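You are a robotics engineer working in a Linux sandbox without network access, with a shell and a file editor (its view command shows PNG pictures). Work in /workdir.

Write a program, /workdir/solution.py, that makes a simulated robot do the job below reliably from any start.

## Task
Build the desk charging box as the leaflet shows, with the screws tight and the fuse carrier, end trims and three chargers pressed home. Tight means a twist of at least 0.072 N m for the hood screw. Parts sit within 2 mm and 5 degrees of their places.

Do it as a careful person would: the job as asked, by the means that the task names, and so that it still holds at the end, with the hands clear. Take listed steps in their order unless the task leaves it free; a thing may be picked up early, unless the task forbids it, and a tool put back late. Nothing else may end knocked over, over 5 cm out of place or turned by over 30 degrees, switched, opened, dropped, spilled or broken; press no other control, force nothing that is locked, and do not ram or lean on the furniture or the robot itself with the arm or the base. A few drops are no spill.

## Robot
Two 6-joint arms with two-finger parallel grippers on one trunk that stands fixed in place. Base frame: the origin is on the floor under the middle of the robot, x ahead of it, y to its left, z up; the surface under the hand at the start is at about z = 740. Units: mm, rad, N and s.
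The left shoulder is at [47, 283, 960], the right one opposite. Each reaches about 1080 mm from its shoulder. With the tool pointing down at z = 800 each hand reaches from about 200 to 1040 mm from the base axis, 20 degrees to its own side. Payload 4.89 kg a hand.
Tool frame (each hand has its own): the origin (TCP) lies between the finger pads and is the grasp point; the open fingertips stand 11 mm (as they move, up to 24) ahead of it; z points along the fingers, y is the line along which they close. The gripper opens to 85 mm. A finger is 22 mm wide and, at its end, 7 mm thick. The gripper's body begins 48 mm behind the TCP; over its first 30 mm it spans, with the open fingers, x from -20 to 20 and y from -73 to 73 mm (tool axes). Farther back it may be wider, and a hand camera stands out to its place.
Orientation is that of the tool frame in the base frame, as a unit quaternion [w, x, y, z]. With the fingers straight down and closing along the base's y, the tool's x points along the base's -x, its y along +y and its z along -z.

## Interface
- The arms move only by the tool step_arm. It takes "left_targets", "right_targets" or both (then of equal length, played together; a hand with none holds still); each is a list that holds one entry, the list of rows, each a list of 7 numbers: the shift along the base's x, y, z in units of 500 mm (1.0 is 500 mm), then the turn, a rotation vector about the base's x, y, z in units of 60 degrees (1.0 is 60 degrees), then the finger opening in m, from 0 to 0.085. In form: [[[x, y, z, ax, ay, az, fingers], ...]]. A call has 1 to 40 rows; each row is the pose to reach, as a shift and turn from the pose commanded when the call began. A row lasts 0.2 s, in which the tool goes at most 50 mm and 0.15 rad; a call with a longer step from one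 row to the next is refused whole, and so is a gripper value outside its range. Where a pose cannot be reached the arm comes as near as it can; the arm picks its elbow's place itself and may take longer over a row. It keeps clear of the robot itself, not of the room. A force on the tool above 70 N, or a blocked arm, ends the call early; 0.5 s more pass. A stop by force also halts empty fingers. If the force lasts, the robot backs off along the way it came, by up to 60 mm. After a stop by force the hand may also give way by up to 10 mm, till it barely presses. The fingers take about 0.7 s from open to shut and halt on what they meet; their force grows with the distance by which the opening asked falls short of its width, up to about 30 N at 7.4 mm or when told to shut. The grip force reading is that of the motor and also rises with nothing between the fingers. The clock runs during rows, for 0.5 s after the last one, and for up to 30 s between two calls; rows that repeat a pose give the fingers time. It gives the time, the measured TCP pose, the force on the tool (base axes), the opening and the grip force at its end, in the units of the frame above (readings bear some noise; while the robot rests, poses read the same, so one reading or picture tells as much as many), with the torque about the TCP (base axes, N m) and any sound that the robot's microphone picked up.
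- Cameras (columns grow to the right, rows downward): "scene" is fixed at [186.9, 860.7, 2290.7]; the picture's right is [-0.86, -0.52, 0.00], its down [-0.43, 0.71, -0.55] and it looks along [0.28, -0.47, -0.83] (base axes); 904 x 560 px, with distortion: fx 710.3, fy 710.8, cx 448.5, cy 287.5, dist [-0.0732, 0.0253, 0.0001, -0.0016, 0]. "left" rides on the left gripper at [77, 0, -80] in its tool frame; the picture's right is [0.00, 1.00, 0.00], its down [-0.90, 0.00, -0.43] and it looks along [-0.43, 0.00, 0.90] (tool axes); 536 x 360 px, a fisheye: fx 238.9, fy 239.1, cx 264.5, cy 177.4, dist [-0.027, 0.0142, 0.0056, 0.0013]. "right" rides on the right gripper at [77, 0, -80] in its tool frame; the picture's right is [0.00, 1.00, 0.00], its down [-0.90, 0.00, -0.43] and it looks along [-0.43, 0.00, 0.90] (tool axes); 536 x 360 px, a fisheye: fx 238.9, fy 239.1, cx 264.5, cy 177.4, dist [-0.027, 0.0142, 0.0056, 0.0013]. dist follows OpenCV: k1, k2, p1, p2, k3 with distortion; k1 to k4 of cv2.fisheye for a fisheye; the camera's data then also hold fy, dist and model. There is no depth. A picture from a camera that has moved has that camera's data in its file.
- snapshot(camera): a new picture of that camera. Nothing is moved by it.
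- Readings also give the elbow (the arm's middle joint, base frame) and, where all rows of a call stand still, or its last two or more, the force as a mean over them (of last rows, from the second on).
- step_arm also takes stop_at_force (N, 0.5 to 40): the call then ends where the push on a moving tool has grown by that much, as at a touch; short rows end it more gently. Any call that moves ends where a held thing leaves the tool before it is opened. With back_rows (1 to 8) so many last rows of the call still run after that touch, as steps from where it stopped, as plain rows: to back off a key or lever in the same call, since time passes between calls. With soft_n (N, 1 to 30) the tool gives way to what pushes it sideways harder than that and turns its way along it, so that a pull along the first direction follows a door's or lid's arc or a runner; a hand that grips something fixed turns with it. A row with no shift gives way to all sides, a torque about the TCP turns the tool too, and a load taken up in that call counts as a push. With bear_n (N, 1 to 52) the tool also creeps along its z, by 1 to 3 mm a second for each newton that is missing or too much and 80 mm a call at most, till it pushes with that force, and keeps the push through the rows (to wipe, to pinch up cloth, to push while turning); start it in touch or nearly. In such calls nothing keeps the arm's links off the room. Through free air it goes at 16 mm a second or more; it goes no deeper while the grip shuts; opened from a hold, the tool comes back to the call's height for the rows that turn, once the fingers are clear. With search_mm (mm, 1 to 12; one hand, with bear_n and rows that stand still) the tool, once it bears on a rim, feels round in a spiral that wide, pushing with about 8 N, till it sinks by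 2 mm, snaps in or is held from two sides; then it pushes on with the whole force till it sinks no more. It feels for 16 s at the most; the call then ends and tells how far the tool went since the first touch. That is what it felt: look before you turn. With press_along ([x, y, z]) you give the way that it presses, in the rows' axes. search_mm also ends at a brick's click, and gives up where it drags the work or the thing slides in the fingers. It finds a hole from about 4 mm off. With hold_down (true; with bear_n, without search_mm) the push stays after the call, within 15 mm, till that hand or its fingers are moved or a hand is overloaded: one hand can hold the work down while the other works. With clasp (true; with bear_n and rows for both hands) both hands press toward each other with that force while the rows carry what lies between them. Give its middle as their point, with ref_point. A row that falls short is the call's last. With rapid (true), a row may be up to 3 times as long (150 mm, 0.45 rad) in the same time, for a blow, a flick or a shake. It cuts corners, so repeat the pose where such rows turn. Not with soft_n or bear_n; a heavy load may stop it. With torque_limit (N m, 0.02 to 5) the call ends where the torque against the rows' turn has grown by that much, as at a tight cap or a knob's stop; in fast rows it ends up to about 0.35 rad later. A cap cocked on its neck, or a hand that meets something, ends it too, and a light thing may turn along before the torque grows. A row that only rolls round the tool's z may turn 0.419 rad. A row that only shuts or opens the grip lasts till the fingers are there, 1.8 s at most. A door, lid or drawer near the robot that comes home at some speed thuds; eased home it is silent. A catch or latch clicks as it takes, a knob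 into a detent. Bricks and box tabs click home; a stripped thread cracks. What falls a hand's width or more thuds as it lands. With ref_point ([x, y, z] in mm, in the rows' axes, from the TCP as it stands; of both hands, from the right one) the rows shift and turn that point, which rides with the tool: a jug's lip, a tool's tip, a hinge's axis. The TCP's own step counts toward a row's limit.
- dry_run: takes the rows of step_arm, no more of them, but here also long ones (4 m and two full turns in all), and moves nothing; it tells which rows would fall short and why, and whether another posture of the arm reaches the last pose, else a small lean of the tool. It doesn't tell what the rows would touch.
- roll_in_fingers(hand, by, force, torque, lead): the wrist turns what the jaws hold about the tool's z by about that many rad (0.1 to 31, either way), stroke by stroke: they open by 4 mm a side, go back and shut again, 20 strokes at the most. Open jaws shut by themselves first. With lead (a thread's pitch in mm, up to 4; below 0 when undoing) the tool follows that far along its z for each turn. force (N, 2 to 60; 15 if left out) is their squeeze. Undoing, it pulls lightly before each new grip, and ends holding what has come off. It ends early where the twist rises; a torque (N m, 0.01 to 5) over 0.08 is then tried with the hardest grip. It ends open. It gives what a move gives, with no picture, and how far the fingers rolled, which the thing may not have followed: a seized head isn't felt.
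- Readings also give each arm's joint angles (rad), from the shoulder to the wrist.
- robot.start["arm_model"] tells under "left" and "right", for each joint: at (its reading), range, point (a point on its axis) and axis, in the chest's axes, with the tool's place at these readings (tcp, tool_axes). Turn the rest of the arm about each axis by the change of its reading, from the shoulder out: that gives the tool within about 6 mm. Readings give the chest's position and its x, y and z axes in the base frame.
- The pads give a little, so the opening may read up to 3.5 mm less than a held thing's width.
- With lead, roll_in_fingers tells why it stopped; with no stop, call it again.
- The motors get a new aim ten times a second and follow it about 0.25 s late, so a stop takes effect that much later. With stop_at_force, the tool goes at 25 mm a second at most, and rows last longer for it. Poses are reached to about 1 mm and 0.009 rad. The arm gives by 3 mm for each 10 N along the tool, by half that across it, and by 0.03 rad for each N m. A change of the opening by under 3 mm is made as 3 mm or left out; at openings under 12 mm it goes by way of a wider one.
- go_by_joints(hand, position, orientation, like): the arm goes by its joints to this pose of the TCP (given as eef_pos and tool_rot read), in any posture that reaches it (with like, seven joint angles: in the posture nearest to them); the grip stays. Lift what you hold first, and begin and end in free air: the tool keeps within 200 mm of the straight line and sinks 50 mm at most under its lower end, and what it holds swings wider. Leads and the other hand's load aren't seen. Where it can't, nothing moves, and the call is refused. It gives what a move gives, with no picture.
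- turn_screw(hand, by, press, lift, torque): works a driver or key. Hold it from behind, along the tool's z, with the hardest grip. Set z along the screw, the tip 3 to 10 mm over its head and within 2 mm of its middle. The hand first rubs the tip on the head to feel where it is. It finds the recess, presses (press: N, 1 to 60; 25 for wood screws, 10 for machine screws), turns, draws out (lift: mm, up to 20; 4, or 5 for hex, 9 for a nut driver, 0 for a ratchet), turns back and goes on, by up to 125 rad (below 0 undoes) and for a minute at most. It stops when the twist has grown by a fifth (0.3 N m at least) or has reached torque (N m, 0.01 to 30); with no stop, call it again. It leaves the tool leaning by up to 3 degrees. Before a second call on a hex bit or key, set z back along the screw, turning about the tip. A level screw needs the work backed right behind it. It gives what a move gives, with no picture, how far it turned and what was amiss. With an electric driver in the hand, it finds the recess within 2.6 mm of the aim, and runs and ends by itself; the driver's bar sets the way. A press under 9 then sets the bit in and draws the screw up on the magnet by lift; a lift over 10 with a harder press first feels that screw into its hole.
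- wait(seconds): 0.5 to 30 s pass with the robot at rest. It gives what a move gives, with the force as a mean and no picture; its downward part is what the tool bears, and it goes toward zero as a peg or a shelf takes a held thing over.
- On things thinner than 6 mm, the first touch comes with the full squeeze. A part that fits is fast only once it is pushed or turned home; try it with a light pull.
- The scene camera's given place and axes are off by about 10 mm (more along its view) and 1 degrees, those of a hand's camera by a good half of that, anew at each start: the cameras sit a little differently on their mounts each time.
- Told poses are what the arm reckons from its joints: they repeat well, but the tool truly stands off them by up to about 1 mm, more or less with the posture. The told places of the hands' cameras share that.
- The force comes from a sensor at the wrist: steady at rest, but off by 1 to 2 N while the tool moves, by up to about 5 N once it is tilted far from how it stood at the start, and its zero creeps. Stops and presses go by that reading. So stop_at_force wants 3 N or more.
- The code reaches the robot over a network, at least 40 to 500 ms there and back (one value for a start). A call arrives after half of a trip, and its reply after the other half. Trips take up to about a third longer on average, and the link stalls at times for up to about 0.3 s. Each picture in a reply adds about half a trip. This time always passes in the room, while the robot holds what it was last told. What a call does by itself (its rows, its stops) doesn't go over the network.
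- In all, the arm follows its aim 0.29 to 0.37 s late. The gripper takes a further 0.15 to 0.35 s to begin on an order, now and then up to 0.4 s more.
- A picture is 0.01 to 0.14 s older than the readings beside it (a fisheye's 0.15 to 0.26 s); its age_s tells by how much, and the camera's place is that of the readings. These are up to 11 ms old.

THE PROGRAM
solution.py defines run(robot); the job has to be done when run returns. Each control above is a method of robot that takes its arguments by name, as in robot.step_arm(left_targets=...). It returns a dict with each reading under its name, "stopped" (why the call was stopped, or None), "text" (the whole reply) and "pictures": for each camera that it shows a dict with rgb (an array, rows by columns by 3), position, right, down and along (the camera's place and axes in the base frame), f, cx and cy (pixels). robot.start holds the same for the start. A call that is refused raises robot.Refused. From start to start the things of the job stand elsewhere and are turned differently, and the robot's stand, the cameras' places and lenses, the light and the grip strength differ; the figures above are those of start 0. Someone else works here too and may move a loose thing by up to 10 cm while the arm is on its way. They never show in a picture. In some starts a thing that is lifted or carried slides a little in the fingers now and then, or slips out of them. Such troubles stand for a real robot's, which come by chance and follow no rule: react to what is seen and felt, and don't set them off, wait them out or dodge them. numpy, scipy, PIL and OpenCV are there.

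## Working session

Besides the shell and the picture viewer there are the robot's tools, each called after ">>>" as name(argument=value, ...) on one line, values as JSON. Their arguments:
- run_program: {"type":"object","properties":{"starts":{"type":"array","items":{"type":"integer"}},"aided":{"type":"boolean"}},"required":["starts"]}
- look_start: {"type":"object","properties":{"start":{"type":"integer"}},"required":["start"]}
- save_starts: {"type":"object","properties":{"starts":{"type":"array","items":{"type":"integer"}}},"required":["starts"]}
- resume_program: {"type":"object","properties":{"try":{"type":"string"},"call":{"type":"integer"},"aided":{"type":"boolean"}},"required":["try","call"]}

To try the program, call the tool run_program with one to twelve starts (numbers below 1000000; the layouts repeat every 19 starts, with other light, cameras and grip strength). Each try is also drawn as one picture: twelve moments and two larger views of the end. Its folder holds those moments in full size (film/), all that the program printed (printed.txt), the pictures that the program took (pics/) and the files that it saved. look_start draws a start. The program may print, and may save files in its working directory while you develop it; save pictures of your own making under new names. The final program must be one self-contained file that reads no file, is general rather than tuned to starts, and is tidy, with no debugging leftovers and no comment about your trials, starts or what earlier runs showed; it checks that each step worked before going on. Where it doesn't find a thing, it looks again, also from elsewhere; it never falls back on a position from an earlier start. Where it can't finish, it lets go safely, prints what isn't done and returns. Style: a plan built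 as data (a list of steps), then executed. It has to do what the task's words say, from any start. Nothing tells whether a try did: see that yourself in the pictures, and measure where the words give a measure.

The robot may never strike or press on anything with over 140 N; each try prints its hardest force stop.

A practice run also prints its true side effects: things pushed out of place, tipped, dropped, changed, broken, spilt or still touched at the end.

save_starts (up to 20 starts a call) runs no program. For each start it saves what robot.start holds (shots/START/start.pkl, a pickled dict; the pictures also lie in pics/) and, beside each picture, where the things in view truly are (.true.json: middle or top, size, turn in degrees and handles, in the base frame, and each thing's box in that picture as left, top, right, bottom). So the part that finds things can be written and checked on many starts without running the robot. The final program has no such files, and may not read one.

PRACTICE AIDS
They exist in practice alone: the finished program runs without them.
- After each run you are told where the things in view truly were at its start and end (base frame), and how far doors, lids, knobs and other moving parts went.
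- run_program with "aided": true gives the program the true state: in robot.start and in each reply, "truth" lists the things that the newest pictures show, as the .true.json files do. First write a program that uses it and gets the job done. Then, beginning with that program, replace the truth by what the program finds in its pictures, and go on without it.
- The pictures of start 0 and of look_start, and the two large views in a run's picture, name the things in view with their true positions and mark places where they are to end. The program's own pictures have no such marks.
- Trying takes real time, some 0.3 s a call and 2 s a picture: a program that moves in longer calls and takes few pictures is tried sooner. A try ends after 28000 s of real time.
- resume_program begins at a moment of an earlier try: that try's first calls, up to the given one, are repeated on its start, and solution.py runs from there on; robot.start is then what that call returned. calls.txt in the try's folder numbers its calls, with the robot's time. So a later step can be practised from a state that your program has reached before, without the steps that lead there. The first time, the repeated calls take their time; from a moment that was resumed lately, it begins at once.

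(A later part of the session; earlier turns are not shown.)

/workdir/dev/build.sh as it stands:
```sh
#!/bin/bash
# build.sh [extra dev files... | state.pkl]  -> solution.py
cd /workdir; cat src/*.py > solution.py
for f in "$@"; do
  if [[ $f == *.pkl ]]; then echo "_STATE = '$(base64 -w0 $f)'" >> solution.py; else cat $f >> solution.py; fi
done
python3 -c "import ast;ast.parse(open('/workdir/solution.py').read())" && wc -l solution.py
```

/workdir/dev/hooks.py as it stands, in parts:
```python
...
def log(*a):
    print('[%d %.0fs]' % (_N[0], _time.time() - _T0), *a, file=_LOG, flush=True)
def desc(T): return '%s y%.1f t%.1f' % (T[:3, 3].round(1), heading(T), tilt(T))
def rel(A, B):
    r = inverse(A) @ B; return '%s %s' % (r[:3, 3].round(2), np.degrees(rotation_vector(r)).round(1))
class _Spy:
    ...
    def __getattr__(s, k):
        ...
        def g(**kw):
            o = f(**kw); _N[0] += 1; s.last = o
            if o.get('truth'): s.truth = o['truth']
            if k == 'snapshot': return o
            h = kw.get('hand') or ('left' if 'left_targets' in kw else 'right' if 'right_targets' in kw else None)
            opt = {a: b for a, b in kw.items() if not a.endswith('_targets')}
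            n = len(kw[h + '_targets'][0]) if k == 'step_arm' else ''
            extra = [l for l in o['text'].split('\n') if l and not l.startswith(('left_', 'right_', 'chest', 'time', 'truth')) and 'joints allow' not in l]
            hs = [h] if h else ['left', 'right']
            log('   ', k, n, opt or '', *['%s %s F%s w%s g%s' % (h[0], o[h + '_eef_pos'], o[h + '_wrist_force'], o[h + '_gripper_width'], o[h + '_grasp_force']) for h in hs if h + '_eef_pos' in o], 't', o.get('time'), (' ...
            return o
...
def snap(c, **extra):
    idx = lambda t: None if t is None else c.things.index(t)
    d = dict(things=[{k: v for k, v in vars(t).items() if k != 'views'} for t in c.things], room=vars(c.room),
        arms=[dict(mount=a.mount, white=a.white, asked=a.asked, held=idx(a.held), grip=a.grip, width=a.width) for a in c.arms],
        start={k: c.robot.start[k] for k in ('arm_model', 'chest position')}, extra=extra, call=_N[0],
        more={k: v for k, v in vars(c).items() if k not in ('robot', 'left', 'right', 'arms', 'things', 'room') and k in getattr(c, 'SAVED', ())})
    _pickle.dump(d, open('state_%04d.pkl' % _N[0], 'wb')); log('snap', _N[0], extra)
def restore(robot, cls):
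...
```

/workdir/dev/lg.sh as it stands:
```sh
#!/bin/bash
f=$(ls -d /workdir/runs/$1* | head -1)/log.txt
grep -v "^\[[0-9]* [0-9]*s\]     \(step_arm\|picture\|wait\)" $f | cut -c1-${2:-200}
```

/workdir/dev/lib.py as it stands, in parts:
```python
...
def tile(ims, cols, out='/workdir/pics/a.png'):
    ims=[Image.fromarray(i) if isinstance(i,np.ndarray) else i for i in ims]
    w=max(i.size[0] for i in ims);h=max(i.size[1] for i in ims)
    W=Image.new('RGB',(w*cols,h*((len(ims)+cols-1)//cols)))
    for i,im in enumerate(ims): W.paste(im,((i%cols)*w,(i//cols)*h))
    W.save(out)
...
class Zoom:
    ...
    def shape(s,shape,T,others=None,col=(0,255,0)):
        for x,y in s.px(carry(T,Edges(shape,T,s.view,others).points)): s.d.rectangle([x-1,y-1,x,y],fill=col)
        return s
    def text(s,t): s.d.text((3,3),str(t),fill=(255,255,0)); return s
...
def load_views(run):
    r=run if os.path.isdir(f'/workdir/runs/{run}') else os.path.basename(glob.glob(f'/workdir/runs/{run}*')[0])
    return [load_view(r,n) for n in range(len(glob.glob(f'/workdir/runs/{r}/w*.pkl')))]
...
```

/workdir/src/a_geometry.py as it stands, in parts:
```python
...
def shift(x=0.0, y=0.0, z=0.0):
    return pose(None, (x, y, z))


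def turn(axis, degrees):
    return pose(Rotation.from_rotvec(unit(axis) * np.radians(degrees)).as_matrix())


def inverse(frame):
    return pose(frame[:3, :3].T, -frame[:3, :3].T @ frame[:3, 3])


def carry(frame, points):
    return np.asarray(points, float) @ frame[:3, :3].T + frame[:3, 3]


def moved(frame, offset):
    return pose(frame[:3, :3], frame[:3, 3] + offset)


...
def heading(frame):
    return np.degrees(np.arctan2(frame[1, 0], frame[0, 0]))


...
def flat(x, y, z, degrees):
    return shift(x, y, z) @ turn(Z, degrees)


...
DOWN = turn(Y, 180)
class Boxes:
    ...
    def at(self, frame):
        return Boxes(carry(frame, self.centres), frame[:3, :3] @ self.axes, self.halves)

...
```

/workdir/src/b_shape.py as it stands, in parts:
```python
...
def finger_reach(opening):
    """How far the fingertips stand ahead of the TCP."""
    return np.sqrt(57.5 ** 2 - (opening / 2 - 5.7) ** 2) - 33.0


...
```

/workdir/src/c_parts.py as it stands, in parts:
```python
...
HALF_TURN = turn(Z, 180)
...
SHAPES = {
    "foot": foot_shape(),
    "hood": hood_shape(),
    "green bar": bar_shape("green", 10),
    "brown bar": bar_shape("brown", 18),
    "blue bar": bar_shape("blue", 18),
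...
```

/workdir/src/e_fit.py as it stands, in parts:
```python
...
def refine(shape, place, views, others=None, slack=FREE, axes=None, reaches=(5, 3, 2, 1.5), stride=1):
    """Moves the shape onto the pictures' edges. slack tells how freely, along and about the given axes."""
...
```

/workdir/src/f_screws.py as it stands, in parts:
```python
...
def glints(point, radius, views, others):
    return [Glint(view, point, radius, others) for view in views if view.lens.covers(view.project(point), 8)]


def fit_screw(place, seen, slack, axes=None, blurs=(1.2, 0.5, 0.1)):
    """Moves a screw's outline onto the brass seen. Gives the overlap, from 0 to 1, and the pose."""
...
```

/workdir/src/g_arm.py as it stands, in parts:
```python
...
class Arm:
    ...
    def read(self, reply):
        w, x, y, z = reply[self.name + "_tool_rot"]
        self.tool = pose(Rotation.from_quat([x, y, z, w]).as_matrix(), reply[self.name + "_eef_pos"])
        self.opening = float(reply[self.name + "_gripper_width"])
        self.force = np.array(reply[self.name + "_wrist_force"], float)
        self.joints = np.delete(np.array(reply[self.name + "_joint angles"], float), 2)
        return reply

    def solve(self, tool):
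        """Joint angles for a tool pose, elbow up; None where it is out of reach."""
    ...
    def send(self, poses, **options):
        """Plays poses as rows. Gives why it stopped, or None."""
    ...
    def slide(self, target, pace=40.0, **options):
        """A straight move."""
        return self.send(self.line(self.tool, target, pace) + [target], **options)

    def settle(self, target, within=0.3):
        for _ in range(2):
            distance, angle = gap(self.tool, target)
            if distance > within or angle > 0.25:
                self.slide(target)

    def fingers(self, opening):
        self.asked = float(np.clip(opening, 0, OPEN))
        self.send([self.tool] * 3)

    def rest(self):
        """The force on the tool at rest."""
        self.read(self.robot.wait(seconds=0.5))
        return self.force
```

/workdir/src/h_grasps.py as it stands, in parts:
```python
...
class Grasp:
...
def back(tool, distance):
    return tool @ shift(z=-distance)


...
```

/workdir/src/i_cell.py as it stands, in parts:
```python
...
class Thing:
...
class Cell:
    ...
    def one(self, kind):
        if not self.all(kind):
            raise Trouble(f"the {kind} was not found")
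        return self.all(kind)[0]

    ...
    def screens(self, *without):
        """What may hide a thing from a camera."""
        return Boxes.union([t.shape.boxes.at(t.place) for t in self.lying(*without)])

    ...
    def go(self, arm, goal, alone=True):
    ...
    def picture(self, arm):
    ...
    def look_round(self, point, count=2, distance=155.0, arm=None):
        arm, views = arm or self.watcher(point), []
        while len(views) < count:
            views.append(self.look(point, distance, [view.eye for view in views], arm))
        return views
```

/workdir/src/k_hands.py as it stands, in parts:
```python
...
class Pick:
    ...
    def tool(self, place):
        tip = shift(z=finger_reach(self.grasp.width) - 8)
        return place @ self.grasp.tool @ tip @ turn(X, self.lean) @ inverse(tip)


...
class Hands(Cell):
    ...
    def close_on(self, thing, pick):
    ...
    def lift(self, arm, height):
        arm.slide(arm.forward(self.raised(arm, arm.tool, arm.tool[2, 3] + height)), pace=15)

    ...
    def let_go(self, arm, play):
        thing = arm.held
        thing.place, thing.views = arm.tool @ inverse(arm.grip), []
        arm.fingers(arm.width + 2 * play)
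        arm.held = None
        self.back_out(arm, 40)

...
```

```bash
cd /workdir; awk '/^def fit\(c/{f=1} f' runs/011_start0/solution.py | tail -n +25 | grep -v "^_STATE" | cut -c1-260; dev/lg.sh 011 260 | head -40
```

```text
def run(robot):
    robot = _Spy(robot); c = restore(robot, Hands); arm = c.right
    try:
        hood, rack, foot = c.one('hood'), c.one('rack'), c.one('foot')
        for y, hx, hy in ((51, 169, 15), (17, 169, -15)):
            P = carry(rack.place, (0, y, 10)); vs = c.look_round(P, 2, 125, arm=arm)
            sc, T = fit_screw(shift(*P) @ shift(z=-10), glints(P, 14, vs, c.screens()), (5, 5, .5, .01, .01, .01)); log('screw', sc, desc(T))
            s = Thing('screw', T); c.things.append(s); w = 8.6
            side = np.sign(hy)
            grip = shift(0, side * 5, 11.5 + finger_reach(w)) @ turn(Z, 90) @ DOWN
            s.place = flat(*T[:3, 3], heading(hood.place))
            if abs(arm.solve(s.place @ grip)[5]) > 2: grip = grip @ HALF_TURN
            arm.asked = 20; c.go(arm, back(s.place @ grip, 25)); v = c.picture(arm)
            sc, s.place = fit_screw(s.place, glints(P, 14, [v], c.screens(s)), (2, 2, .2, .01, .01, .01)); log('screw', sc, desc(s.place))
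            c.close_on(s, Pick(arm, Grasp(grip, w, 0), 5, 0)); c.picture(arm); c.lift(arm, 30)
            seat = shift(hx, hy, 39)
            c.go(arm, moved(hood.place @ seat @ arm.grip, 12 * Z))
            for k in range(2):
                v = c.picture(arm); T = v.tool @ inverse(arm.grip)
                sc, T2 = fit_screw(T, glints(carry(T, (0, 0, 8)), 12, [v], None), (2, .2, .5, .02, .1, .01), v.tool, blurs=(.5, .1)); log('in hand', sc, rel(T, T2)); arm.grip = inverse(T2) @ v.tool
                old = hood.place; hood.place = refine(hood.shape, hood.place, [v], s.shape.boxes.at(T2), (5, 5, .1, .0005, .0005, .02), reaches=(7, 5, 3, 2, 1.5)); log('hood', rel(old, hood.place))
                goal = moved(arm.tool, carry(hood.place, (hx, hy, 39)) - (arm.tool @ inverse(arm.grip))[:3, 3])
                arm.slide(moved(goal, 3 * Z), pace=10); arm.settle(moved(goal, 3 * Z))
            f0 = arm.rest()
            arm.slide(moved(goal, -Z * 11), pace=1, stop_at_force=3); log('touch', (arm.tool[:3, 3] - goal[:3, 3]).round(1), arm.rest() - f0)
            c.picture(arm); c.let_go(arm, 3)
            P = carry(hood.place, (hx, hy, 45)); vs = c.look_round(P, 2, 115, arm=arm)
            sc, s.place = fit_screw(s.place, glints(P, 14, vs, c.screens(s)), (3, 3, 3, .2, .2, .2)); log('set', sc, rel(hood.place @ seat, s.place))
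            snap(c)
        d = c.one('driver'); d.place = flat(933, -310, 740, -1)
        grip = shift(0, 0, 227 - 45 + finger_reach(38)) @ turn(Z, 180) @ DOWN
        arm.asked = 60; c.go(arm, back(d.place @ grip, 12)) if False else None
        pre = shift(-45, 0, 0) @ d.place @ grip @ shift(z=-25)
        c.go(arm, pre); v = c.picture(arm)
        arm.slide(d.place @ grip @ shift(z=-10), pace=10); c.picture(arm)
        c.close_on(d, Pick(arm, Grasp(grip, 38, 0), 5, 0)); c.picture(arm); snap(c)
        T0 = arm.tool; piv = shift(933, -310, 800)
        for h in (15, 30, 45, 60, 75):
            for a in np.arange(0, 6, .5):
                T = piv @ turn(Y, -a) @ inverse(piv) @ moved(T0, h * Z)
                if arm.solve(T) is not None: break
            arm.slide(T, pace=5); log('lift', h, a, arm.rest()); c.picture(arm)
        snap(c)
    except Exception:
        log(_tb.format_exc()); print(_tb.format_exc()[-600:])
    snap(c)
[405 67s] screw 0.9453934925149394 [ 689.8 -281.6  751.4] y0.0 t0.1
[408 71s] screw 0.9110928862384686 [ 689.4 -281.4  751.4] y-94.1 t0.0
[415 80s] in hand 0.9310717914457918 [0.07 0.79 0.03] [-0.2  0.6  0. ]
[415 80s] hood [ 1.63 -0.54  0.02] [ 0.  -0.   0.1]
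[419 84s] in hand 0.9279808384192295 [ 0.07 -1.64  0.2 ] [-6.1 -0.2 -0.1]
[419 84s] hood [0.49 0.36 0.  ] [ 0.   0.  -0.1]
[423 89s] touch [ 0.   0.  -0.8] [-0.1 -0.5 -0.1]
[431 99s] set 0.9496363343055951 [-1.18 -0.47 -4.62] [23.5  4.8  1.2]
[431 99s] snap 431 {}
[435 103s] screw 0.9334747243448919 [ 689.5 -315.8  751.3] y0.0 t0.1
[437 106s] screw 0.904583817616566 [ 689.1 -315.5  751.3] y-94.1 t0.0
[444 116s] in hand 0.8493554786853361 [0.17 0.15 0.86] [-8.8 -0.2 -0. ]
[444 116s] hood [ 0.04 -0.25  0.03] [ 0.  0. -0.]
[446 118s] in hand 0.9206166077558608 [ 0.12 -2.49 -0.26] [-0.6 -0.  -0. ]
[446 118s] hood [0.13 0.21 0.02] [ 0.   0.  -0.1]
[450 123s] touch [-0.2  0.2  0.1] [-0.4 -0.2  0. ]
[458 132s] set 0.7223714021068645 [ -0.51 -10.98  -1.19] [-30.5  10.8  -1.4]
[458 132s] snap 458 {}
[458 132s] Traceback (most recent call last):
  File "solution.py", line 1590, in run
    c.go(arm, pre); v = c.picture(arm)
    ~~~~^^^^^^^^^^
  File "solution.py", line 1197, in go
    raise Trouble(f"no clear way for the {arm.name} arm")
<run_path>.Trouble: no clear way for the right arm

[458 132s] snap 458 {}
```

```bash
cd /workdir; awk '/^def fit\(c/{f=1} f' runs/012_start0/solution.py | tail -n +25 | grep -v "^_STATE" | cut -c1-260; awk '/^def fit\(c/{f=1} f' runs/013_start0/solution.py | tail -n +25 | grep -v "^_STATE" | cut -c1-260
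```

```text
def run(robot):
    robot = _Spy(robot); c = restore(robot, Hands); arm = c.right
    try:
        d = c.one('driver'); d.place = flat(933, -310, 740, -1)
        grip = shift(0, 0, 227 - 45 + finger_reach(44)) @ turn(Z, -90) @ DOWN
        arm.asked = 64
        pre = shift(-30, 0, 0) @ d.place @ grip @ shift(z=-60)
        c.go(arm, pre); v = c.picture(arm)
        piv = shift(933, -310, 945); T = piv @ turn(Y, -4) @ inverse(piv) @ d.place @ grip
        arm.slide(back(T, 55), pace=10); c.picture(arm); arm.slide(back(T, 20), pace=10); c.picture(arm)
        c.close_on(d, Pick(arm, Grasp(grip, 44, 0), 5, 0)); c.picture(arm); snap(c); log(arm.rest())
        T0 = arm.tool; piv = shift(933, -310, 800)
        for h in (15, 30, 45, 60, 80):
            for a in np.arange(0, 6, .5):
                T = piv @ turn(Y, -a) @ inverse(piv) @ moved(T0, h * Z)
                if arm.solve(T) is not None: break
            arm.slide(T, pace=5); log('lift', h, a, arm.rest()); c.picture(arm)
        snap(c)
        arm.slide(moved(arm.tool, (-60, 0, 20)), pace=10)
        c.go(arm, shift(560, -60, 1080) @ turn(Z, -90) @ DOWN); c.picture(arm)
        P = carry(arm.tool, (0, 0, 160)); L = c.left; L.asked = 85
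        for yaw in (-90, -130):
            for dist, dz in ((130, 0), (200, 70)):
                T = turn(Z, yaw) @ turn(Y, -60) @ DOWN; T[:3, 3] = 0
                T = moved(T, P + dz * Z - carry(T @ L.mount, (0, -15, dist)) + 0)
                T = moved(T, -T[:3, 2] * 30)
                if L.solve(T) is None: log('no ik'); continue
                try: c.go(L, T, alone=False); c.picture(L)
                except Trouble as e: log(e)
        c.park(L)
    except Exception:
        log(_tb.format_exc()); print(_tb.format_exc()[-600:])
    snap(c)

def tip_to(c, arm, P, up):
    T = arm.tool @ inverse(arm.grip)
    goal = flat(*(P + (up - 5.5) * Z), heading(T)) @ arm.grip
    return goal

def run(robot):
    robot = _Spy(robot); c = restore(robot, Hands); arm = c.right
    try:
        hood, rack = c.one('hood'), c.one('rack'); arm.width = 42
        g = arm.grip; log(c.check_hold(arm), rel(g, arm.grip))
        P = np.array([689.2, -349.6, 767.7])
        c.go(arm, tip_to(c, arm, P, 25)); arm.slide(tip_to(c, arm, P, 5), pace=8); arm.settle(tip_to(c, arm, P, 5)); c.picture(arm); snap(c)
        arm.read(robot.turn_screw(hand='right', by=1, press=7, lift=20)); c.picture(arm)
        g = arm.grip; log(c.check_hold(arm), rel(g, arm.grip))
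        arm.slide(moved(arm.tool, 30 * Z), pace=10)
        P = carry(hood.place, (-169, -15, 39))
        c.go(arm, tip_to(c, arm, P, 35)); c.picture(arm); arm.slide(tip_to(c, arm, P, 18), pace=8); arm.settle(tip_to(c, arm, P, 18)); c.picture(arm)
        L = c.left
        def watch(P):
            for _, T in itertools.islice(c.outlooks(L, P, 150), 40):
                if Boxes.union([hand_boxes(85).at(T), L.links(L.solve(T))]).clearance(arm.body(), 40) > 25 and c.route(L, T, 7):
                    c.go(L, T, alone=False); return c.picture(L)
            log('no watch')
        L.asked = 85; watch(P); snap(c)
        arm.read(robot.turn_screw(hand='right', by=125, press=12, lift=12)); c.picture(arm); c.picture(L); c.park(L)
        log([(t['name'], t['centre'], t.get('tilt')) for t in robot.truth if 'screw' in t['name']])
        arm.slide(moved(arm.tool, 25 * Z), pace=10)
        s = c.all('screw')[0]; P = carry(s.place, (0, 0, 16))
        c.go(arm, tip_to(c, arm, P, 25)); arm.slide(tip_to(c, arm, P, 5), pace=8); arm.settle(tip_to(c, arm, P, 5)); watch(P); snap(c)
        arm.read(robot.turn_screw(hand='right', by=1, press=7, lift=20)); c.picture(arm); c.picture(L)
        log([(t['name'], t['centre'], t.get('tilt')) for t in robot.truth if 'screw' in t['name']])
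    except Exception:
        log(_tb.format_exc()); print(_tb.format_exc()[-600:])
    snap(c)
```

```bash
cd /workdir; sed -i "s/F%s w%s g%s' % (h\[0\], o\[h + '_eef_pos'\], o\[h + '_wrist_force'\], /F%s M%s w%s g%s' % (h[0], o[h + '_eef_pos'], o[h + '_wrist_force'], o[h + '_wrist_torque'], /" dev/hooks.py; grep -c "M%s" dev/hooks.py
cat > dev/e2.py <<'E'

def screws(robot): return [(t['centre'], t.get('tilt'), t.get('yaw')) for t in robot.truth if 'screw' in t['name'] and 'driver' not in t['name']]
def run(robot):
    robot = _Spy(robot); c = restore(robot, Hands); arm = c.right
    try:
        hood, rack, foot = c.one('hood'), c.one('rack'), c.one('foot')
        for mode, y, hx, hy in (('roll', 51, 169, 15), ('plain', 17, 169, -15), ('prim', -17, -169, 15)):
            P = carry(rack.place, (0, y, 10)); vs = c.look_round(P, 2, 125, arm=arm)
            sc, T = fit_screw(shift(*P) @ shift(z=-10), glints(P, 14, vs, c.screens()), (5, 5, .5, .01, .01, .01)); log('screw', sc, desc(T))
            s = Thing('screw', T); c.things.append(s); w = 8.6
            grip = shift(0, 0, 12.3 + finger_reach(w)) @ turn(Z, 90) @ DOWN
            s.place = flat(*T[:3, 3], heading(hood.place))
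            if abs(arm.solve(s.place @ grip)[5]) > 2: grip = grip @ HALF_TURN
            arm.asked = 20; c.go(arm, back(s.place @ grip, 25)); v = c.picture(arm)
            sc, s.place = fit_screw(s.place, glints(P, 14, [v], c.screens(s)), (2, 2, .2, .01, .01, .01)); log('screw', sc, desc(s.place))
            c.close_on(s, Pick(arm, Grasp(grip, w, 0), 5, 0)); c.picture(arm); c.lift(arm, 30)
            seat = shift(hx, hy, 39)
            c.go(arm, moved(hood.place @ seat @ arm.grip, 12 * Z))
            for k in range(2):
                v = c.picture(arm); T = v.tool @ inverse(arm.grip)
                sc, T2 = fit_screw(T, glints(carry(T, (0, 0, 8)), 12, [v], None), (1, .2, .1, .002, .002, .01), v.tool, blurs=(.5, .1)); log('in hand', sc, rel(T, T2))
                old = hood.place; hood.place = refine(hood.shape, hood.place, [v], s.shape.boxes.at(T2), (5, 5, .1, .0005, .0005, .02), reaches=(7, 5, 3, 2, 1.5)); log('hood', rel(old, hood.place))
                goal = moved(arm.tool, carry(hood.place, (hx, hy, 39)) - (arm.tool @ inverse(arm.grip))[:3, 3])
                arm.slide(moved(goal, 3 * Z), pace=10); arm.settle(moved(goal, 3 * Z))
            f0 = arm.rest()
            arm.slide(moved(goal, -Z * 11), pace=1, stop_at_force=5); log('touch', (arm.tool[:3, 3] - goal[:3, 3]).round(1), arm.rest() - f0)
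            arm.send([arm.tool] * 10, bear_n=5); log('bear', (arm.tool[:3, 3] - goal[:3, 3]).round(1), arm.force - f0)
            c.picture(arm); log(screws(robot)); snap(c)
            if mode == 'roll':
                for k in range(3):
                    T = arm.tool; arm.send([T @ turn(Z, a) for a in (7.5, 15, 22.5, 30, 37.5, 45, 45)], bear_n=5); log('roll', (arm.tool[:3, 3] - goal[:3, 3]).round(1), arm.force - f0, arm.joints[5])
                c.picture(arm); log(screws(robot))
            if mode == 'prim':
                arm.read(robot.roll_in_fingers(hand='right', by=6.3, force=15, torque=0.075, lead=1.0)); log('prim', (arm.tool[:3, 3] - goal[:3, 3]).round(1), arm.force - f0)
                c.picture(arm); log(screws(robot))
            c.let_go(arm, 3)
            P = carry(hood.place, (hx, hy, 45)); vs = c.look_round(P, 2, 115, arm=arm)
            sc, s.place = fit_screw(s.place, glints(P, 14, vs, c.screens(s)), (3, 3, 3, .2, .2, .2)); log('set', sc, rel(hood.place @ seat, s.place)); log(screws(robot))
            snap(c)
    except Exception:
        log(_tb.format_exc()); print(_tb.format_exc()[-600:])
    snap(c)
E
dev/build.sh dev/hooks.py dev/e1base.py dev/e2.py runs/010_start0/state_0400.pkl
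```

```text
1
1600 solution.py
```

>>> resume_program(try="010_start0", call=400, aided=true)

```text
start 0: the program ran to its end; ended at 813 s after 108 calls; force stops 0; side effects: none; picture: runs/017_start0/film.png
truly, at the start (base frame, mm): charging box foot middle [672.0, 4.0, 762.0], turned -94.0 degrees; green busbar middle [797.0, -15.0, 767.0], turned -90.0 degrees; brown busbar middle [833.0, -15.0, 771.0], turned -90.0 degrees; blue busbar middle [869.0, -15.0, 771.0], turned -90.0 degrees; fuse block middle [685.0, 438.0, 761.0], turned -110.0 degrees; switch module middle [744.0, 365.0, 774.0], turned -91.0 degrees; socket module middle [676.0, 358.0, 772.0], turned -128.0 degrees; socket module middle [924.0, 361.0, 772.0], turned -175.0 degrees; socket module middle [918.0, 203.0, 768.0], turned -79.0 degrees; usb module middle [769.0, 297.0, 772.0], turned 105.0 degrees; window hood middle [933.0, -15.0, 775.0], turned -90.0 degrees; fuse carrier middle [797.0, 226.0, 756.0], turned -87.0 degrees; hood screw middle [651.0, -459.0, 743.0], turned 125.0 degrees; end trim middle [746.0, -302.0, 758.0], turned 0.0 degrees; end trim middle [746.0, -397.0, 758.0], turned 0.0 degrees; cube charger middle [826.0, -295.0, 778.0], turned -90.0 degrees
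truly, at the end (base frame, mm): charging box foot middle [672.0, 4.0, 762.0], turned -94.0 degrees; fuse block middle [682.0, 123.0, 761.0], turned 86.0 degrees; switch module middle [678.0, 74.0, 770.0], turned -94.0 degrees; socket module middle [674.0, 23.0, 768.0], turned -94.0 degrees; socket module middle [670.0, -30.0, 768.0], turned -94.0 degrees; socket module middle [666.0, -81.0, 768.0], turned -94.0 degrees; usb module middle [663.0, -133.0, 768.0], turned 86.0 degrees; window hood middle [672.0, -6.0, 771.0], turned -94.0 degrees; fuse carrier middle [682.0, 123.0, 776.0], turned 85.0 degrees; hood screw middle [696.0, 159.0, 789.0], turned -122.0 degrees; end trim middle [746.0, -302.0, 758.0], turned 0.0 degrees; end trim middle [746.0, -397.0, 758.0], turned 0.0 degrees; cube charger middle [826.0, -295.0, 778.0], turned -90.0 degrees; cube charger middle [826.0, -363.0, 778.0], turned -90.0 degrees; cube charger middle [825.0, -431.0, 778.0], turned -90.0 degrees; module board middle [801.0, 331.0, 746.0], turned -87.0 degrees
truly, parts that move: way bar (green end pushed in: it drives in; red: o slides from -5 (shut) to 5 (open) mm: 5 at the start, 5 to 5 on the way, 5 at the end
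```

```bash
cd /workdir; grep -v "picture" runs/017_start0/log.txt | grep -v "step_arm [0-9]*  r" | cut -c1-330
```

```text
[405 9s] screw 0.946921958045451 [ 689.4 -281.6  751.5] y0.0 t0.1
[408 14s] screw 0.9116447090978423 [ 689.2 -281.8  751.5] y-94.1 t0.0
[410 18s]     step_arm 4 {'stop_at_force': 7} r [689.9, -281.6, 788.0] F[-0.5, -0.4, 0.2] M[0.08, -0.07, 0.03] w20.0 g0.1 t 651.8  
[417 28s] in hand 0.9399347107148968 [0.2  0.88 0.01] [ 0. -0.  0.]
[417 28s] hood [-0.36 -0.25 -0.01] [0.  0.  0.1]
[421 34s] in hand 0.9330663811078997 [0.23 0.58 0.01] [-0. -0. -0.]
[421 34s] hood [-0.45  0.04 -0.  ] [ 0.   0.  -0.1]
[423 37s]     wait  {'seconds': 0.5} l [400.2, 420.6, 1089.9] F[-0.3, 0.1, -0.3] M[-0.01, -0.02, 0.02] w66.8 g0.0 r [675.0, -172.2, 826.8] F[-0.8, -0.3, 0.6] M[0.05, -0.13, 0.04] w8.8 g29.5 t 665.8  
[424 40s]     step_arm 16 {'stop_at_force': 5} r [675.4, -172.2, 823.1] F[0.3, -0.1, 1.6] M[0.03, 0.01, 0.04] w8.8 g29.7 t 668.1 STOP stopped in row 8 (right hand): the force on the tool changed by as much as was asked; the commanded pose now lies on the row's line, as far along as the tool got stopped in row 8 (right hand): the
[425 43s]     wait  {'seconds': 0.5} l [400.2, 420.6, 1089.9] F[-0.2, -0.2, -0.3] M[0.02, -0.01, 0.01] w66.8 g0.1 r [675.4, -172.2, 823.1] F[0.0, -0.6, 1.3] M[0.09, 0.0, 0.04] w8.8 g29.3 t 669.1  
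[425 43s] touch [ 0.4 -0.  -0.6] [ 0.8 -0.3  0.7]
[426 47s]     step_arm 10 {'bear_n': 5} r [675.6, -172.2, 823.1] F[-0.6, -0.7, 5.7] M[0.06, 0.06, 0.05] w8.8 g29.7 t 671.9  
[426 47s] bear [ 0.6 -0.  -0.6] [ 0.2 -0.4  5.1]
[427 48s] [([677.0, -173.0, 795.0], 1, -91.0), ([689.0, -316.0, 760.0], 0, -90.0), ([689.0, -350.0, 760.0], 0, -90.0), ([651.0, -459.0, 743.0], 78, 125.0)]
[427 48s] snap 427 {}
[428 53s]     step_arm 7 {'bear_n': 5} r [675.9, -172.1, 823.1] F[-0.4, -0.2, 5.2] M[0.04, -0.02, 0.05] w8.8 g30.1 t 674.1  
[428 53s] roll [ 0.9  0.1 -0.6] [0.4 0.1 4.6] 1.038
[429 57s]     step_arm 7 {'bear_n': 5} r [675.9, -172.4, 823.1] F[-0.3, -0.5, 4.9] M[0.08, 0.0, 0.04] w8.8 g30.0 t 676.3  
[429 57s] roll [ 0.9 -0.2 -0.6] [ 0.5 -0.2  4.3] 1.824
[430 63s]     step_arm 7 {'bear_n': 5} r [675.8, -172.3, 823.1] F[-0.4, -0.4, 4.5] M[0.01, 0.01, 0.04] w8.8 g29.9 t 678.4  
[430 63s] roll [ 0.8 -0.1 -0.6] [ 0.4 -0.1  3.9] 2.611
[431 64s] [([675.0, -173.0, 795.0], 1, 134.0), ([689.0, -316.0, 760.0], 0, -90.0), ([689.0, -350.0, 760.0], 0, -90.0)]
[438 76s] set 0.5751805677376058 [ 7.09  9.44 -8.  ] [  31.1   47.3 -131.1]
[438 76s] [([673.0, -181.0, 790.0], 71, 161.0), ([689.0, -316.0, 760.0], 0, -90.0), ([689.0, -350.0, 760.0], 0, -90.0), ([651.0, -459.0, 743.0], 78, 125.0)]
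[438 76s] snap 438 {}
[442 82s] screw 0.9418725938081115 [ 689.3 -316.   751.5] y-0.0 t0.2
[444 85s] screw 0.9175202034764813 [ 688.9 -315.3  751.5] y-94.1 t0.0
[446 87s]     step_arm 3 {'stop_at_force': 7} r [688.8, -315.1, 789.1] F[-0.1, -0.5, 1.2] M[0.09, 0.0, 0.03] w19.6 g0.0 t 701.9  
[453 97s] in hand 0.88606287460231 [-0.16 -0.42 -0.  ] [ 0.  0. -0.]
[453 97s] hood [-0.11  1.05  0.02] [ 0.   0.  -0.2]
[457 101s] in hand 0.9272076758459639 [-0.13 -0.6  -0.  ] [-0.  0.  0.]
[457 101s] hood [-0.48 -1.    0.  ] [ 0.  -0.   0.1]
[461 107s]     wait  {'seconds': 0.5} l [400.2, 420.6, 1089.9] F[0.3, -0.1, 0.2] M[0.01, 0.05, 0.01] w66.8 g0.1 r [644.5, -169.0, 827.0] F[-0.5, -0.8, 0.6] M[0.13, -0.09, 0.03] w8.8 g30.1 t 718.4  
[462 110s]     step_arm 16 {'stop_at_force': 5} r [644.6, -168.8, 824.1] F[0.0, -0.6, 1.5] M[0.1, -0.04, 0.04] w8.8 g29.7 t 720.5 STOP stopped in row 8 (right hand): the force on the tool changed by as much as was asked; the commanded pose now lies on the row's line, as far along as the tool got stopped in row 8 (right hand): th
[463 112s]     wait  {'seconds': 0.5} l [400.2, 420.6, 1089.9] F[0.1, -0.3, 0.1] M[0.04, 0.02, 0.01] w66.8 g0.1 r [644.5, -168.7, 824.1] F[-0.3, -0.5, 0.9] M[0.09, -0.04, 0.05] w8.8 g30.1 t 721.5  
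[463 112s] touch [-0.1  0.7  0.4] [0.2 0.3 0.3]
[464 117s]     step_arm 10 {'bear_n': 5} r [644.7, -168.7, 824.1] F[-1.1, -0.8, 5.1] M[0.09, -0.06, 0.04] w8.8 g29.6 t 724.3  
[464 117s] bear [0.  0.8 0.4] [-0.6  0.   4.5]
[465 118s] [([645.0, -168.0, 795.0], 3, -90.0), ([689.0, -350.0, 760.0], 0, -90.0), ([651.0, -459.0, 743.0], 78, 125.0)]
[465 118s] snap 465 {}
[472 131s] set 0.9663741469212493 [-1.24  0.45 -0.04] [ 0.5 -0.4  2.7]
[472 131s] [([673.0, -181.0, 790.0], 71, 161.0), ([645.0, -168.0, 795.0], 0, -90.0)]
[472 131s] snap 472 {}
[476 137s] screw 0.933708495442641 [ 689.4 -349.3  750.7] y-0.0 t0.1
[478 140s] screw 0.9057735945495033 [ 688.9 -349.7  750.7] y-94.2 t0.0
[480 142s]     step_arm 4 {'stop_at_force': 7} r [688.9, -350.0, 787.7] F[-0.6, -0.5, 1.0] M[0.07, -0.09, 0.03] w19.6 g0.1 t 749.2  
[487 157s] in hand 0.9390508522272181 [0.36 0.83 0.01] [-0. -0. -0.]
[487 157s] hood [ 3.2  -0.11 -0.05] [ 0.  -0.   0.2]
[491 163s] in hand 0.9222801063294616 [0.28 0.47 0.02] [-0. -0.  0.]
[491 163s] hood [ 0.37  0.37 -0.03] [ 0. -0. -0.]
[495 168s]     wait  {'seconds': 0.5} l [400.2, 420.6, 1089.9] F[-0.1, -0.5, -0.4] M[0.08, -0.01, 0.01] w66.8 g0.0 r [698.6, 162.1, 827.1] F[0.1, -0.4, 0.4] M[0.08, 0.01, 0.03] w8.8 g29.6 t 767.3  
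[496 173s]     step_arm 16 {'stop_at_force': 5} r [699.1, 161.5, 819.1] F[-0.2, -0.4, 1.8] M[0.08, -0.02, 0.02] w8.8 g30.2 t 770.5 STOP stopped in row 13 (right hand): the force on the tool changed by as much as was asked; the commanded pose now lies on the row's line, as far along as the tool got stopped in row 13 (right hand):
[497 175s]     wait  {'seconds': 0.5} l [400.1, 420.6, 1089.9] F[-0.2, -0.5, -0.4] M[0.09, -0.03, 0.0] w66.8 g0.0 r [699.0, 161.4, 819.2] F[-0.4, -0.3, 1.3] M[0.06, -0.05, 0.03] w8.8 g29.6 t 771.6  
[497 175s] touch [ 0.1 -0.4 -4.5] [-0.5  0.1  0.9]
[498 181s]     step_arm 10 {'bear_n': 5} r [699.3, 161.7, 819.1] F[-0.6, -0.6, 4.5] M[0.06, -0.03, 0.02] w8.8 g29.8 t 774.3  
[498 181s] bear [ 0.3 -0.2 -4.5] [-0.7 -0.2  4.1]
[499 182s] [([700.0, 161.0, 792.0], 2, -91.0)]
[499 182s] snap 499 {}
[500 209s]     roll_in_fingers  {'hand': 'right', 'by': 6.3, 'force': 15, 'torque': 0.075, 'lead': 1.0} r [699.2, 161.8, 821.3] F[-0.3, -0.4, 1.3] M[0.06, -0.02, 0.02] w0.0 g24.0 t 801.8 STOP the grip shut on nothing fingers rolled: 2.251 | strokes: 3 | stopped: the grip shut on nothing
[500 209s] prim [ 0.2 -0.1 -2.3] [-0.4  0.   0.9]
[501 211s] [([696.0, 159.0, 789.0], 54, -125.0)]
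[508 219s] set 0.7493091397737636 [ 10.08 -10.28  -3.87] [-65.3 -13.5  56.5]
[508 219s] [([696.0, 159.0, 789.0], 54, -122.0)]
[508 219s] snap 508 {}
[508 219s] snap 508 {}
```

```bash
cd /workdir; cat > /tmp/a.py <<'E'
exec(open('dev/lib.py').read())
V=load_views('017_start0'); print(len(V))
H=flat(672,-6,748,-94.1)
ims=[]
for v in V:
    print(v.n,v.d['call'],v.tool[:3,3].round(),end='; ')
for n in (4,5,8,9,14,15,17,18):
    v=V[n]; Hh=[T for k,T in v.d['things'] if k=='hood'][0]
    z=Zoom(v,carry(H,(165,0,39)),45,size=400,gain=1.4).text(v.d['call']); 
    if n in (5,9,15,18): z.shape(SHAPES['hood'],Hh)
    ims.append(z.im)
tile(ims,4)
E
python3 /tmp/a.py
```

```text
29
0 402 [ 730. -282.  802.]; 1 405 [ 665. -266.  812.]; 2 408 [ 689. -282.  814.]; 3 414 [ 689. -282.  788.]; 4 417 [ 675. -173.  836.]; 5 421 [ 675. -173.  826.]; 6 427 [ 676. -172.  823.]; 7 431 [ 676. -172.  823.]; 8 435 [ 636. -192.  824.]; 9 438 [ 708. -173.  834.]; 10 440 [ 713. -331.  812.]; 11 442 [ 704. -292.  811.]; 12 444 [ 689. -316.  814.]; 13 450 [ 689. -316.  789.]; 14 453 [ 645. -170.  836.]; 15 457 [ 645. -170.  827.]; 16 465 [ 645. -169.  824.]; 17 469 [ 688. -170.  824.]; 18 472 [ 616. -152.  834.]; 19 474 [ 665. -335.  812.]; 20 476 [ 704. -326.  811.]; 21 478 [ 689. -349.  812.]; 22 484 [ 689. -349.  787.]; 23 487 [699. 166. 835.]; 24 491 [699. 161. 826.]; 25 499 [699. 162. 819.]; 26 501 [699. 162. 821.]; 27 505 [729. 178. 835.]; 28 508 [656. 163. 824.]; 
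```

View /workdir/pics/a.png

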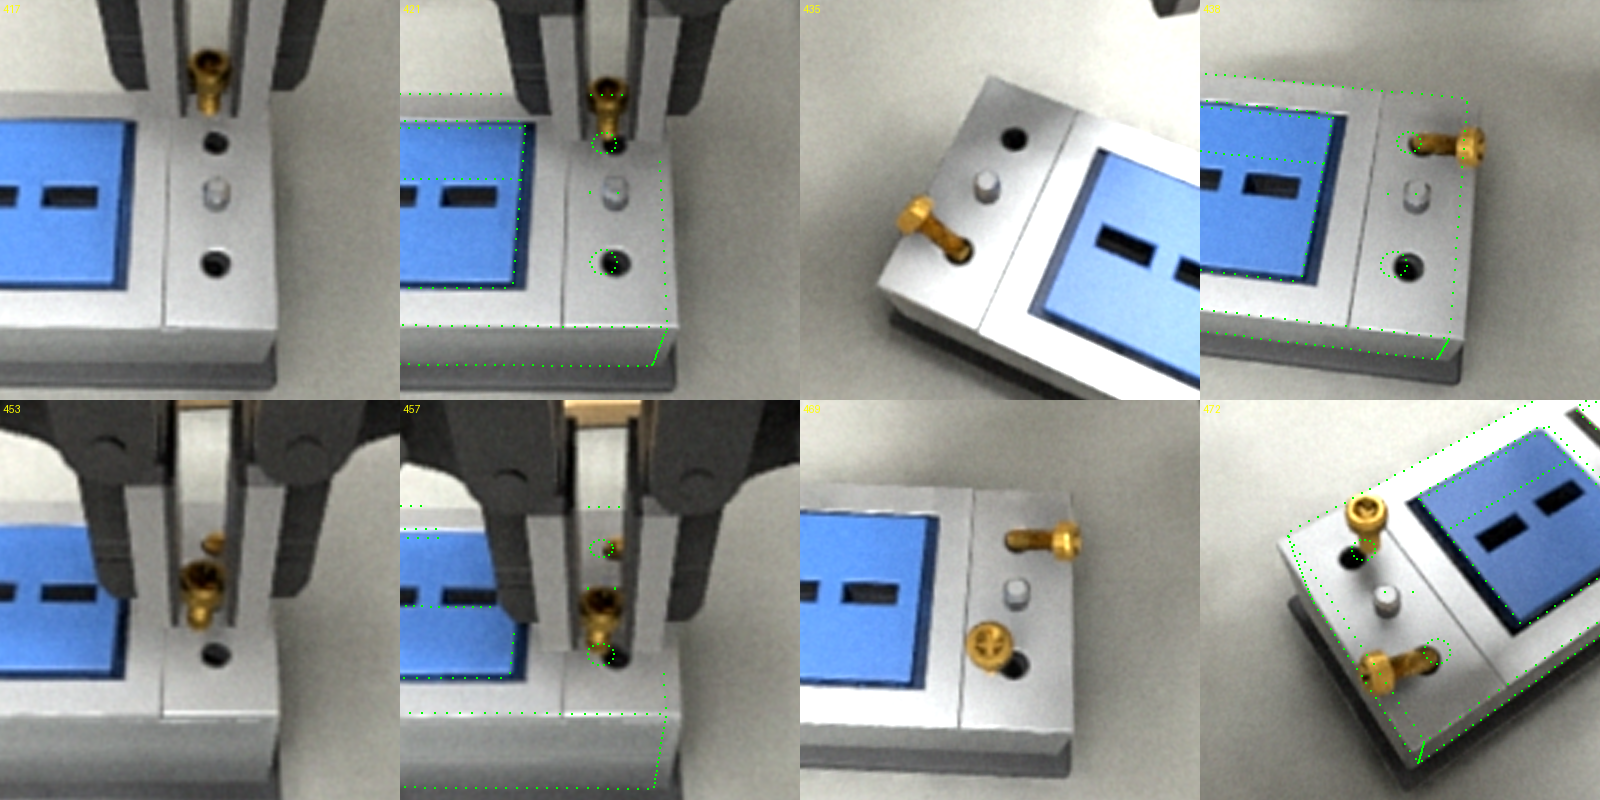

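```bash
cd /workdir; cat > dev/e2.py <<'E'

def screws(robot): return [(t['centre'], t.get('tilt'), t.get('yaw')) for t in robot.truth if 'screw' in t['name'] and 'driver' not in t['name'] and t['centre'][1] > 100]
def run(robot):
    robot = _Spy(robot); c = restore(robot, Hands); arm = c.right
    try:
        T0 = arm.tool; log(arm.joints)
        arm.slide(moved(T0, 2 * Z)); back_by = np.degrees(arm.joints[5] + 2.9)
        T = arm.tool; arm.send([T @ turn(Z, -a) for a in np.linspace(0, back_by, 12)] + [T @ turn(Z, -back_by)]); log(arm.joints); c.picture(arm); log(screws(robot))
        arm.send([arm.tool] * 10, bear_n=5); log('bear', (arm.tool[:3, 3] - T0[:3, 3]).round(1), arm.force)
        for k in range(6):
            T = arm.tool; arm.send([T @ turn(Z, a) for a in (9, 18, 27, 36, 45, 55, 55)], bear_n=5); log('roll', (arm.tool[:3, 3] - T0[:3, 3]).round(1), arm.force, arm.joints[5])
            c.picture(arm); log(screws(robot))
        snap(c)
        arm.fingers(16); c.picture(arm); log(screws(robot)); arm.read(robot.wait(seconds=5)); c.picture(arm); log(screws(robot))
    except Exception:
        log(_tb.format_exc()); print(_tb.format_exc()[-600:])
    snap(c)
E
dev/build.sh dev/hooks.py dev/e1base.py dev/e2.py runs/017_start0/state_0499.pkl
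```

```text
1575 solution.py
```

>>> resume_program(try="017_start0", call=499, aided=true)

```text
start 0: the program ran to its end; ended at 803 s after 20 calls; force stops 0; side effects: charge hood is still touched; charge screw2 is still touched; picture: runs/018_start0/film.png
truly, at the start (base frame, mm): charging box foot middle [672.0, 4.0, 762.0], turned -94.0 degrees; green busbar middle [797.0, -15.0, 767.0], turned -90.0 degrees; brown busbar middle [833.0, -15.0, 771.0], turned -90.0 degrees; blue busbar middle [869.0, -15.0, 771.0], turned -90.0 degrees; fuse block middle [685.0, 438.0, 761.0], turned -110.0 degrees; switch module middle [744.0, 365.0, 774.0], turned -91.0 degrees; socket module middle [676.0, 358.0, 772.0], turned -128.0 degrees; socket module middle [924.0, 361.0, 772.0], turned -175.0 degrees; socket module middle [918.0, 203.0, 768.0], turned -79.0 degrees; usb module middle [769.0, 297.0, 772.0], turned 105.0 degrees; window hood middle [933.0, -15.0, 775.0], turned -90.0 degrees; fuse carrier middle [797.0, 226.0, 756.0], turned -87.0 degrees; hood screw middle [651.0, -459.0, 743.0], turned 125.0 degrees; end trim middle [746.0, -302.0, 758.0], turned 0.0 degrees; end trim middle [746.0, -397.0, 758.0], turned 0.0 degrees; cube charger middle [826.0, -295.0, 778.0], turned -90.0 degrees
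truly, at the end (base frame, mm): charging box foot middle [667.0, 4.0, 762.0], turned -97.0 degrees; switch module middle [676.0, 73.0, 770.0], turned -97.0 degrees; socket module middle [670.0, 22.0, 768.0], turned -97.0 degrees; socket module middle [663.0, -30.0, 768.0], turned -97.0 degrees; socket module middle [657.0, -81.0, 768.0], turned -97.0 degrees; usb module middle [650.0, -132.0, 768.0], turned 83.0 degrees; window hood middle [666.0, -4.0, 771.0], turned -97.0 degrees; fuse carrier middle [682.0, 122.0, 776.0], turned 82.0 degrees; hood screw middle [636.0, -161.0, 790.0], turned -106.0 degrees; hood screw middle [702.0, 161.0, 787.0], turned -143.0 degrees; end trim middle [746.0, -302.0, 758.0], turned 0.0 degrees; end trim middle [746.0, -397.0, 758.0], turned 0.0 degrees; cube charger middle [826.0, -295.0, 778.0], turned -90.0 degrees; cube charger middle [826.0, -363.0, 778.0], turned -90.0 degrees; cube charger middle [825.0, -431.0, 778.0], turned -90.0 degrees; module board middle [801.0, 331.0, 746.0], turned -87.0 degrees
truly, parts that move: way bar (green end pushed in: it drives in; red: o slides from -5 (shut) to 5 (open) mm: 5 at the start, 5 to 5 on the way, 5 at the end
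```

```bash
cd /workdir; grep -v "picture" runs/018_start0/log.txt | cut -c1-230
```

```text
[499 108s] [0.58 1.08 0.75 1.83 1.57 0.66]
[500 110s]     step_arm 2  r [699.5, 161.8, 818.9] F[-0.4, -0.1, 3.3] M[0.03, -0.04, 0.02] w8.8 g29.8 t 775.6  
[501 115s]     step_arm 13  r [699.3, 161.5, 818.2] F[0.1, -0.1, 0.3] M[0.07, 0.02, 0.05] w8.8 g30.0 t 778.9  
[501 115s] [ 0.58  1.08  0.76  1.83  1.57 -2.9 ]
[502 117s] [([699.0, 162.0, 791.0], 3, 113.0)]
[503 120s]     step_arm 10 {'bear_n': 5} r [699.1, 161.9, 815.3] F[-1.4, -0.4, 4.6] M[0.04, -0.02, 0.04] w8.8 g29.9 t 781.7  
[503 120s] bear [-0.3  0.1 -3.6] [-1.4 -0.4  4.6]
[504 124s]     step_arm 7 {'bear_n': 5} r [699.1, 161.8, 815.2] F[-1.7, -1.0, 6.3] M[0.04, 0.0, 0.07] w8.8 g29.4 t 783.9  
[504 124s] roll [-0.3  0.  -3.7] [-1.7 -1.   6.3] -1.941
[505 126s] [([699.0, 162.0, 788.0], 0, 58.0)]
[506 131s]     step_arm 7 {'bear_n': 5} r [699.2, 159.8, 816.0] F[-3.8, -5.8, 4.6] M[-0.11, -0.05, 0.05] w8.8 g29.2 t 786.1  
[506 131s] roll [-0.2 -2.  -2.9] [-3.8 -5.8  4.6] -0.979
[507 132s] [([699.0, 162.0, 788.0], 0, 14.0)]
[508 137s]     step_arm 7 {'bear_n': 5} r [697.7, 159.8, 815.8] F[-5.4, -5.6, 4.8] M[0.0, 0.16, 1.28] w8.8 g29.6 t 788.4  
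[508 137s] roll [-1.7 -2.  -3.1] [-5.4 -5.6  4.8] -0.063
[509 137s] [([700.0, 162.0, 787.0], 0, -25.0)]
[510 143s]     step_arm 7 {'bear_n': 5} r [699.2, 161.4, 819.0] F[0.7, 0.8, 5.5] M[0.1, -0.04, 0.05] w0.0 g20.2 t 790.6  
[510 143s] roll [-0.2 -0.4  0.1] [0.7 0.8 5.5] 0.941
[511 144s] []
[512 148s]     step_arm 7 {'bear_n': 5} r [699.2, 161.6, 818.9] F[1.1, 1.4, 5.0] M[0.08, -0.07, 0.05] w0.0 g20.5 t 792.8  
[512 148s] roll [-0.2 -0.2  0. ] [1.1 1.4 5. ] 1.901
[513 149s] []
[514 152s]     step_arm 7 {'bear_n': 5} r [699.3, 161.9, 818.8] F[-0.5, 1.4, 4.5] M[-0.01, -0.08, 0.03] w0.0 g19.9 t 795.1  
[514 152s] roll [-0.1  0.1 -0.1] [-0.5  1.4  4.5] 2.857
[515 153s] []
[515 153s] snap 515 {}
[516 155s]     step_arm 3  r [698.9, 161.7, 818.3] F[-1.4, -0.2, 4.5] M[0.02, -0.04, 0.04] w16.4 g0.0 t 796.9  
[517 156s] [([702.0, 161.0, 787.0], 0, -143.0)]
[518 163s]     wait  {'seconds': 5} l [400.0, 420.4, 1089.8] F[0.1, -0.2, -0.1] M[0.03, 0.02, 0.01] w66.8 g0.0 r [699.0, 161.7, 818.3] F[-1.3, 0.1, 4.8] M[0.02, -0.05, 0.03] w16.4 g0.0 t 802.5  
[519 164s] [([702.0, 161.0, 787.0], 0, -143.0)]
[519 164s] snap 519 {}
```

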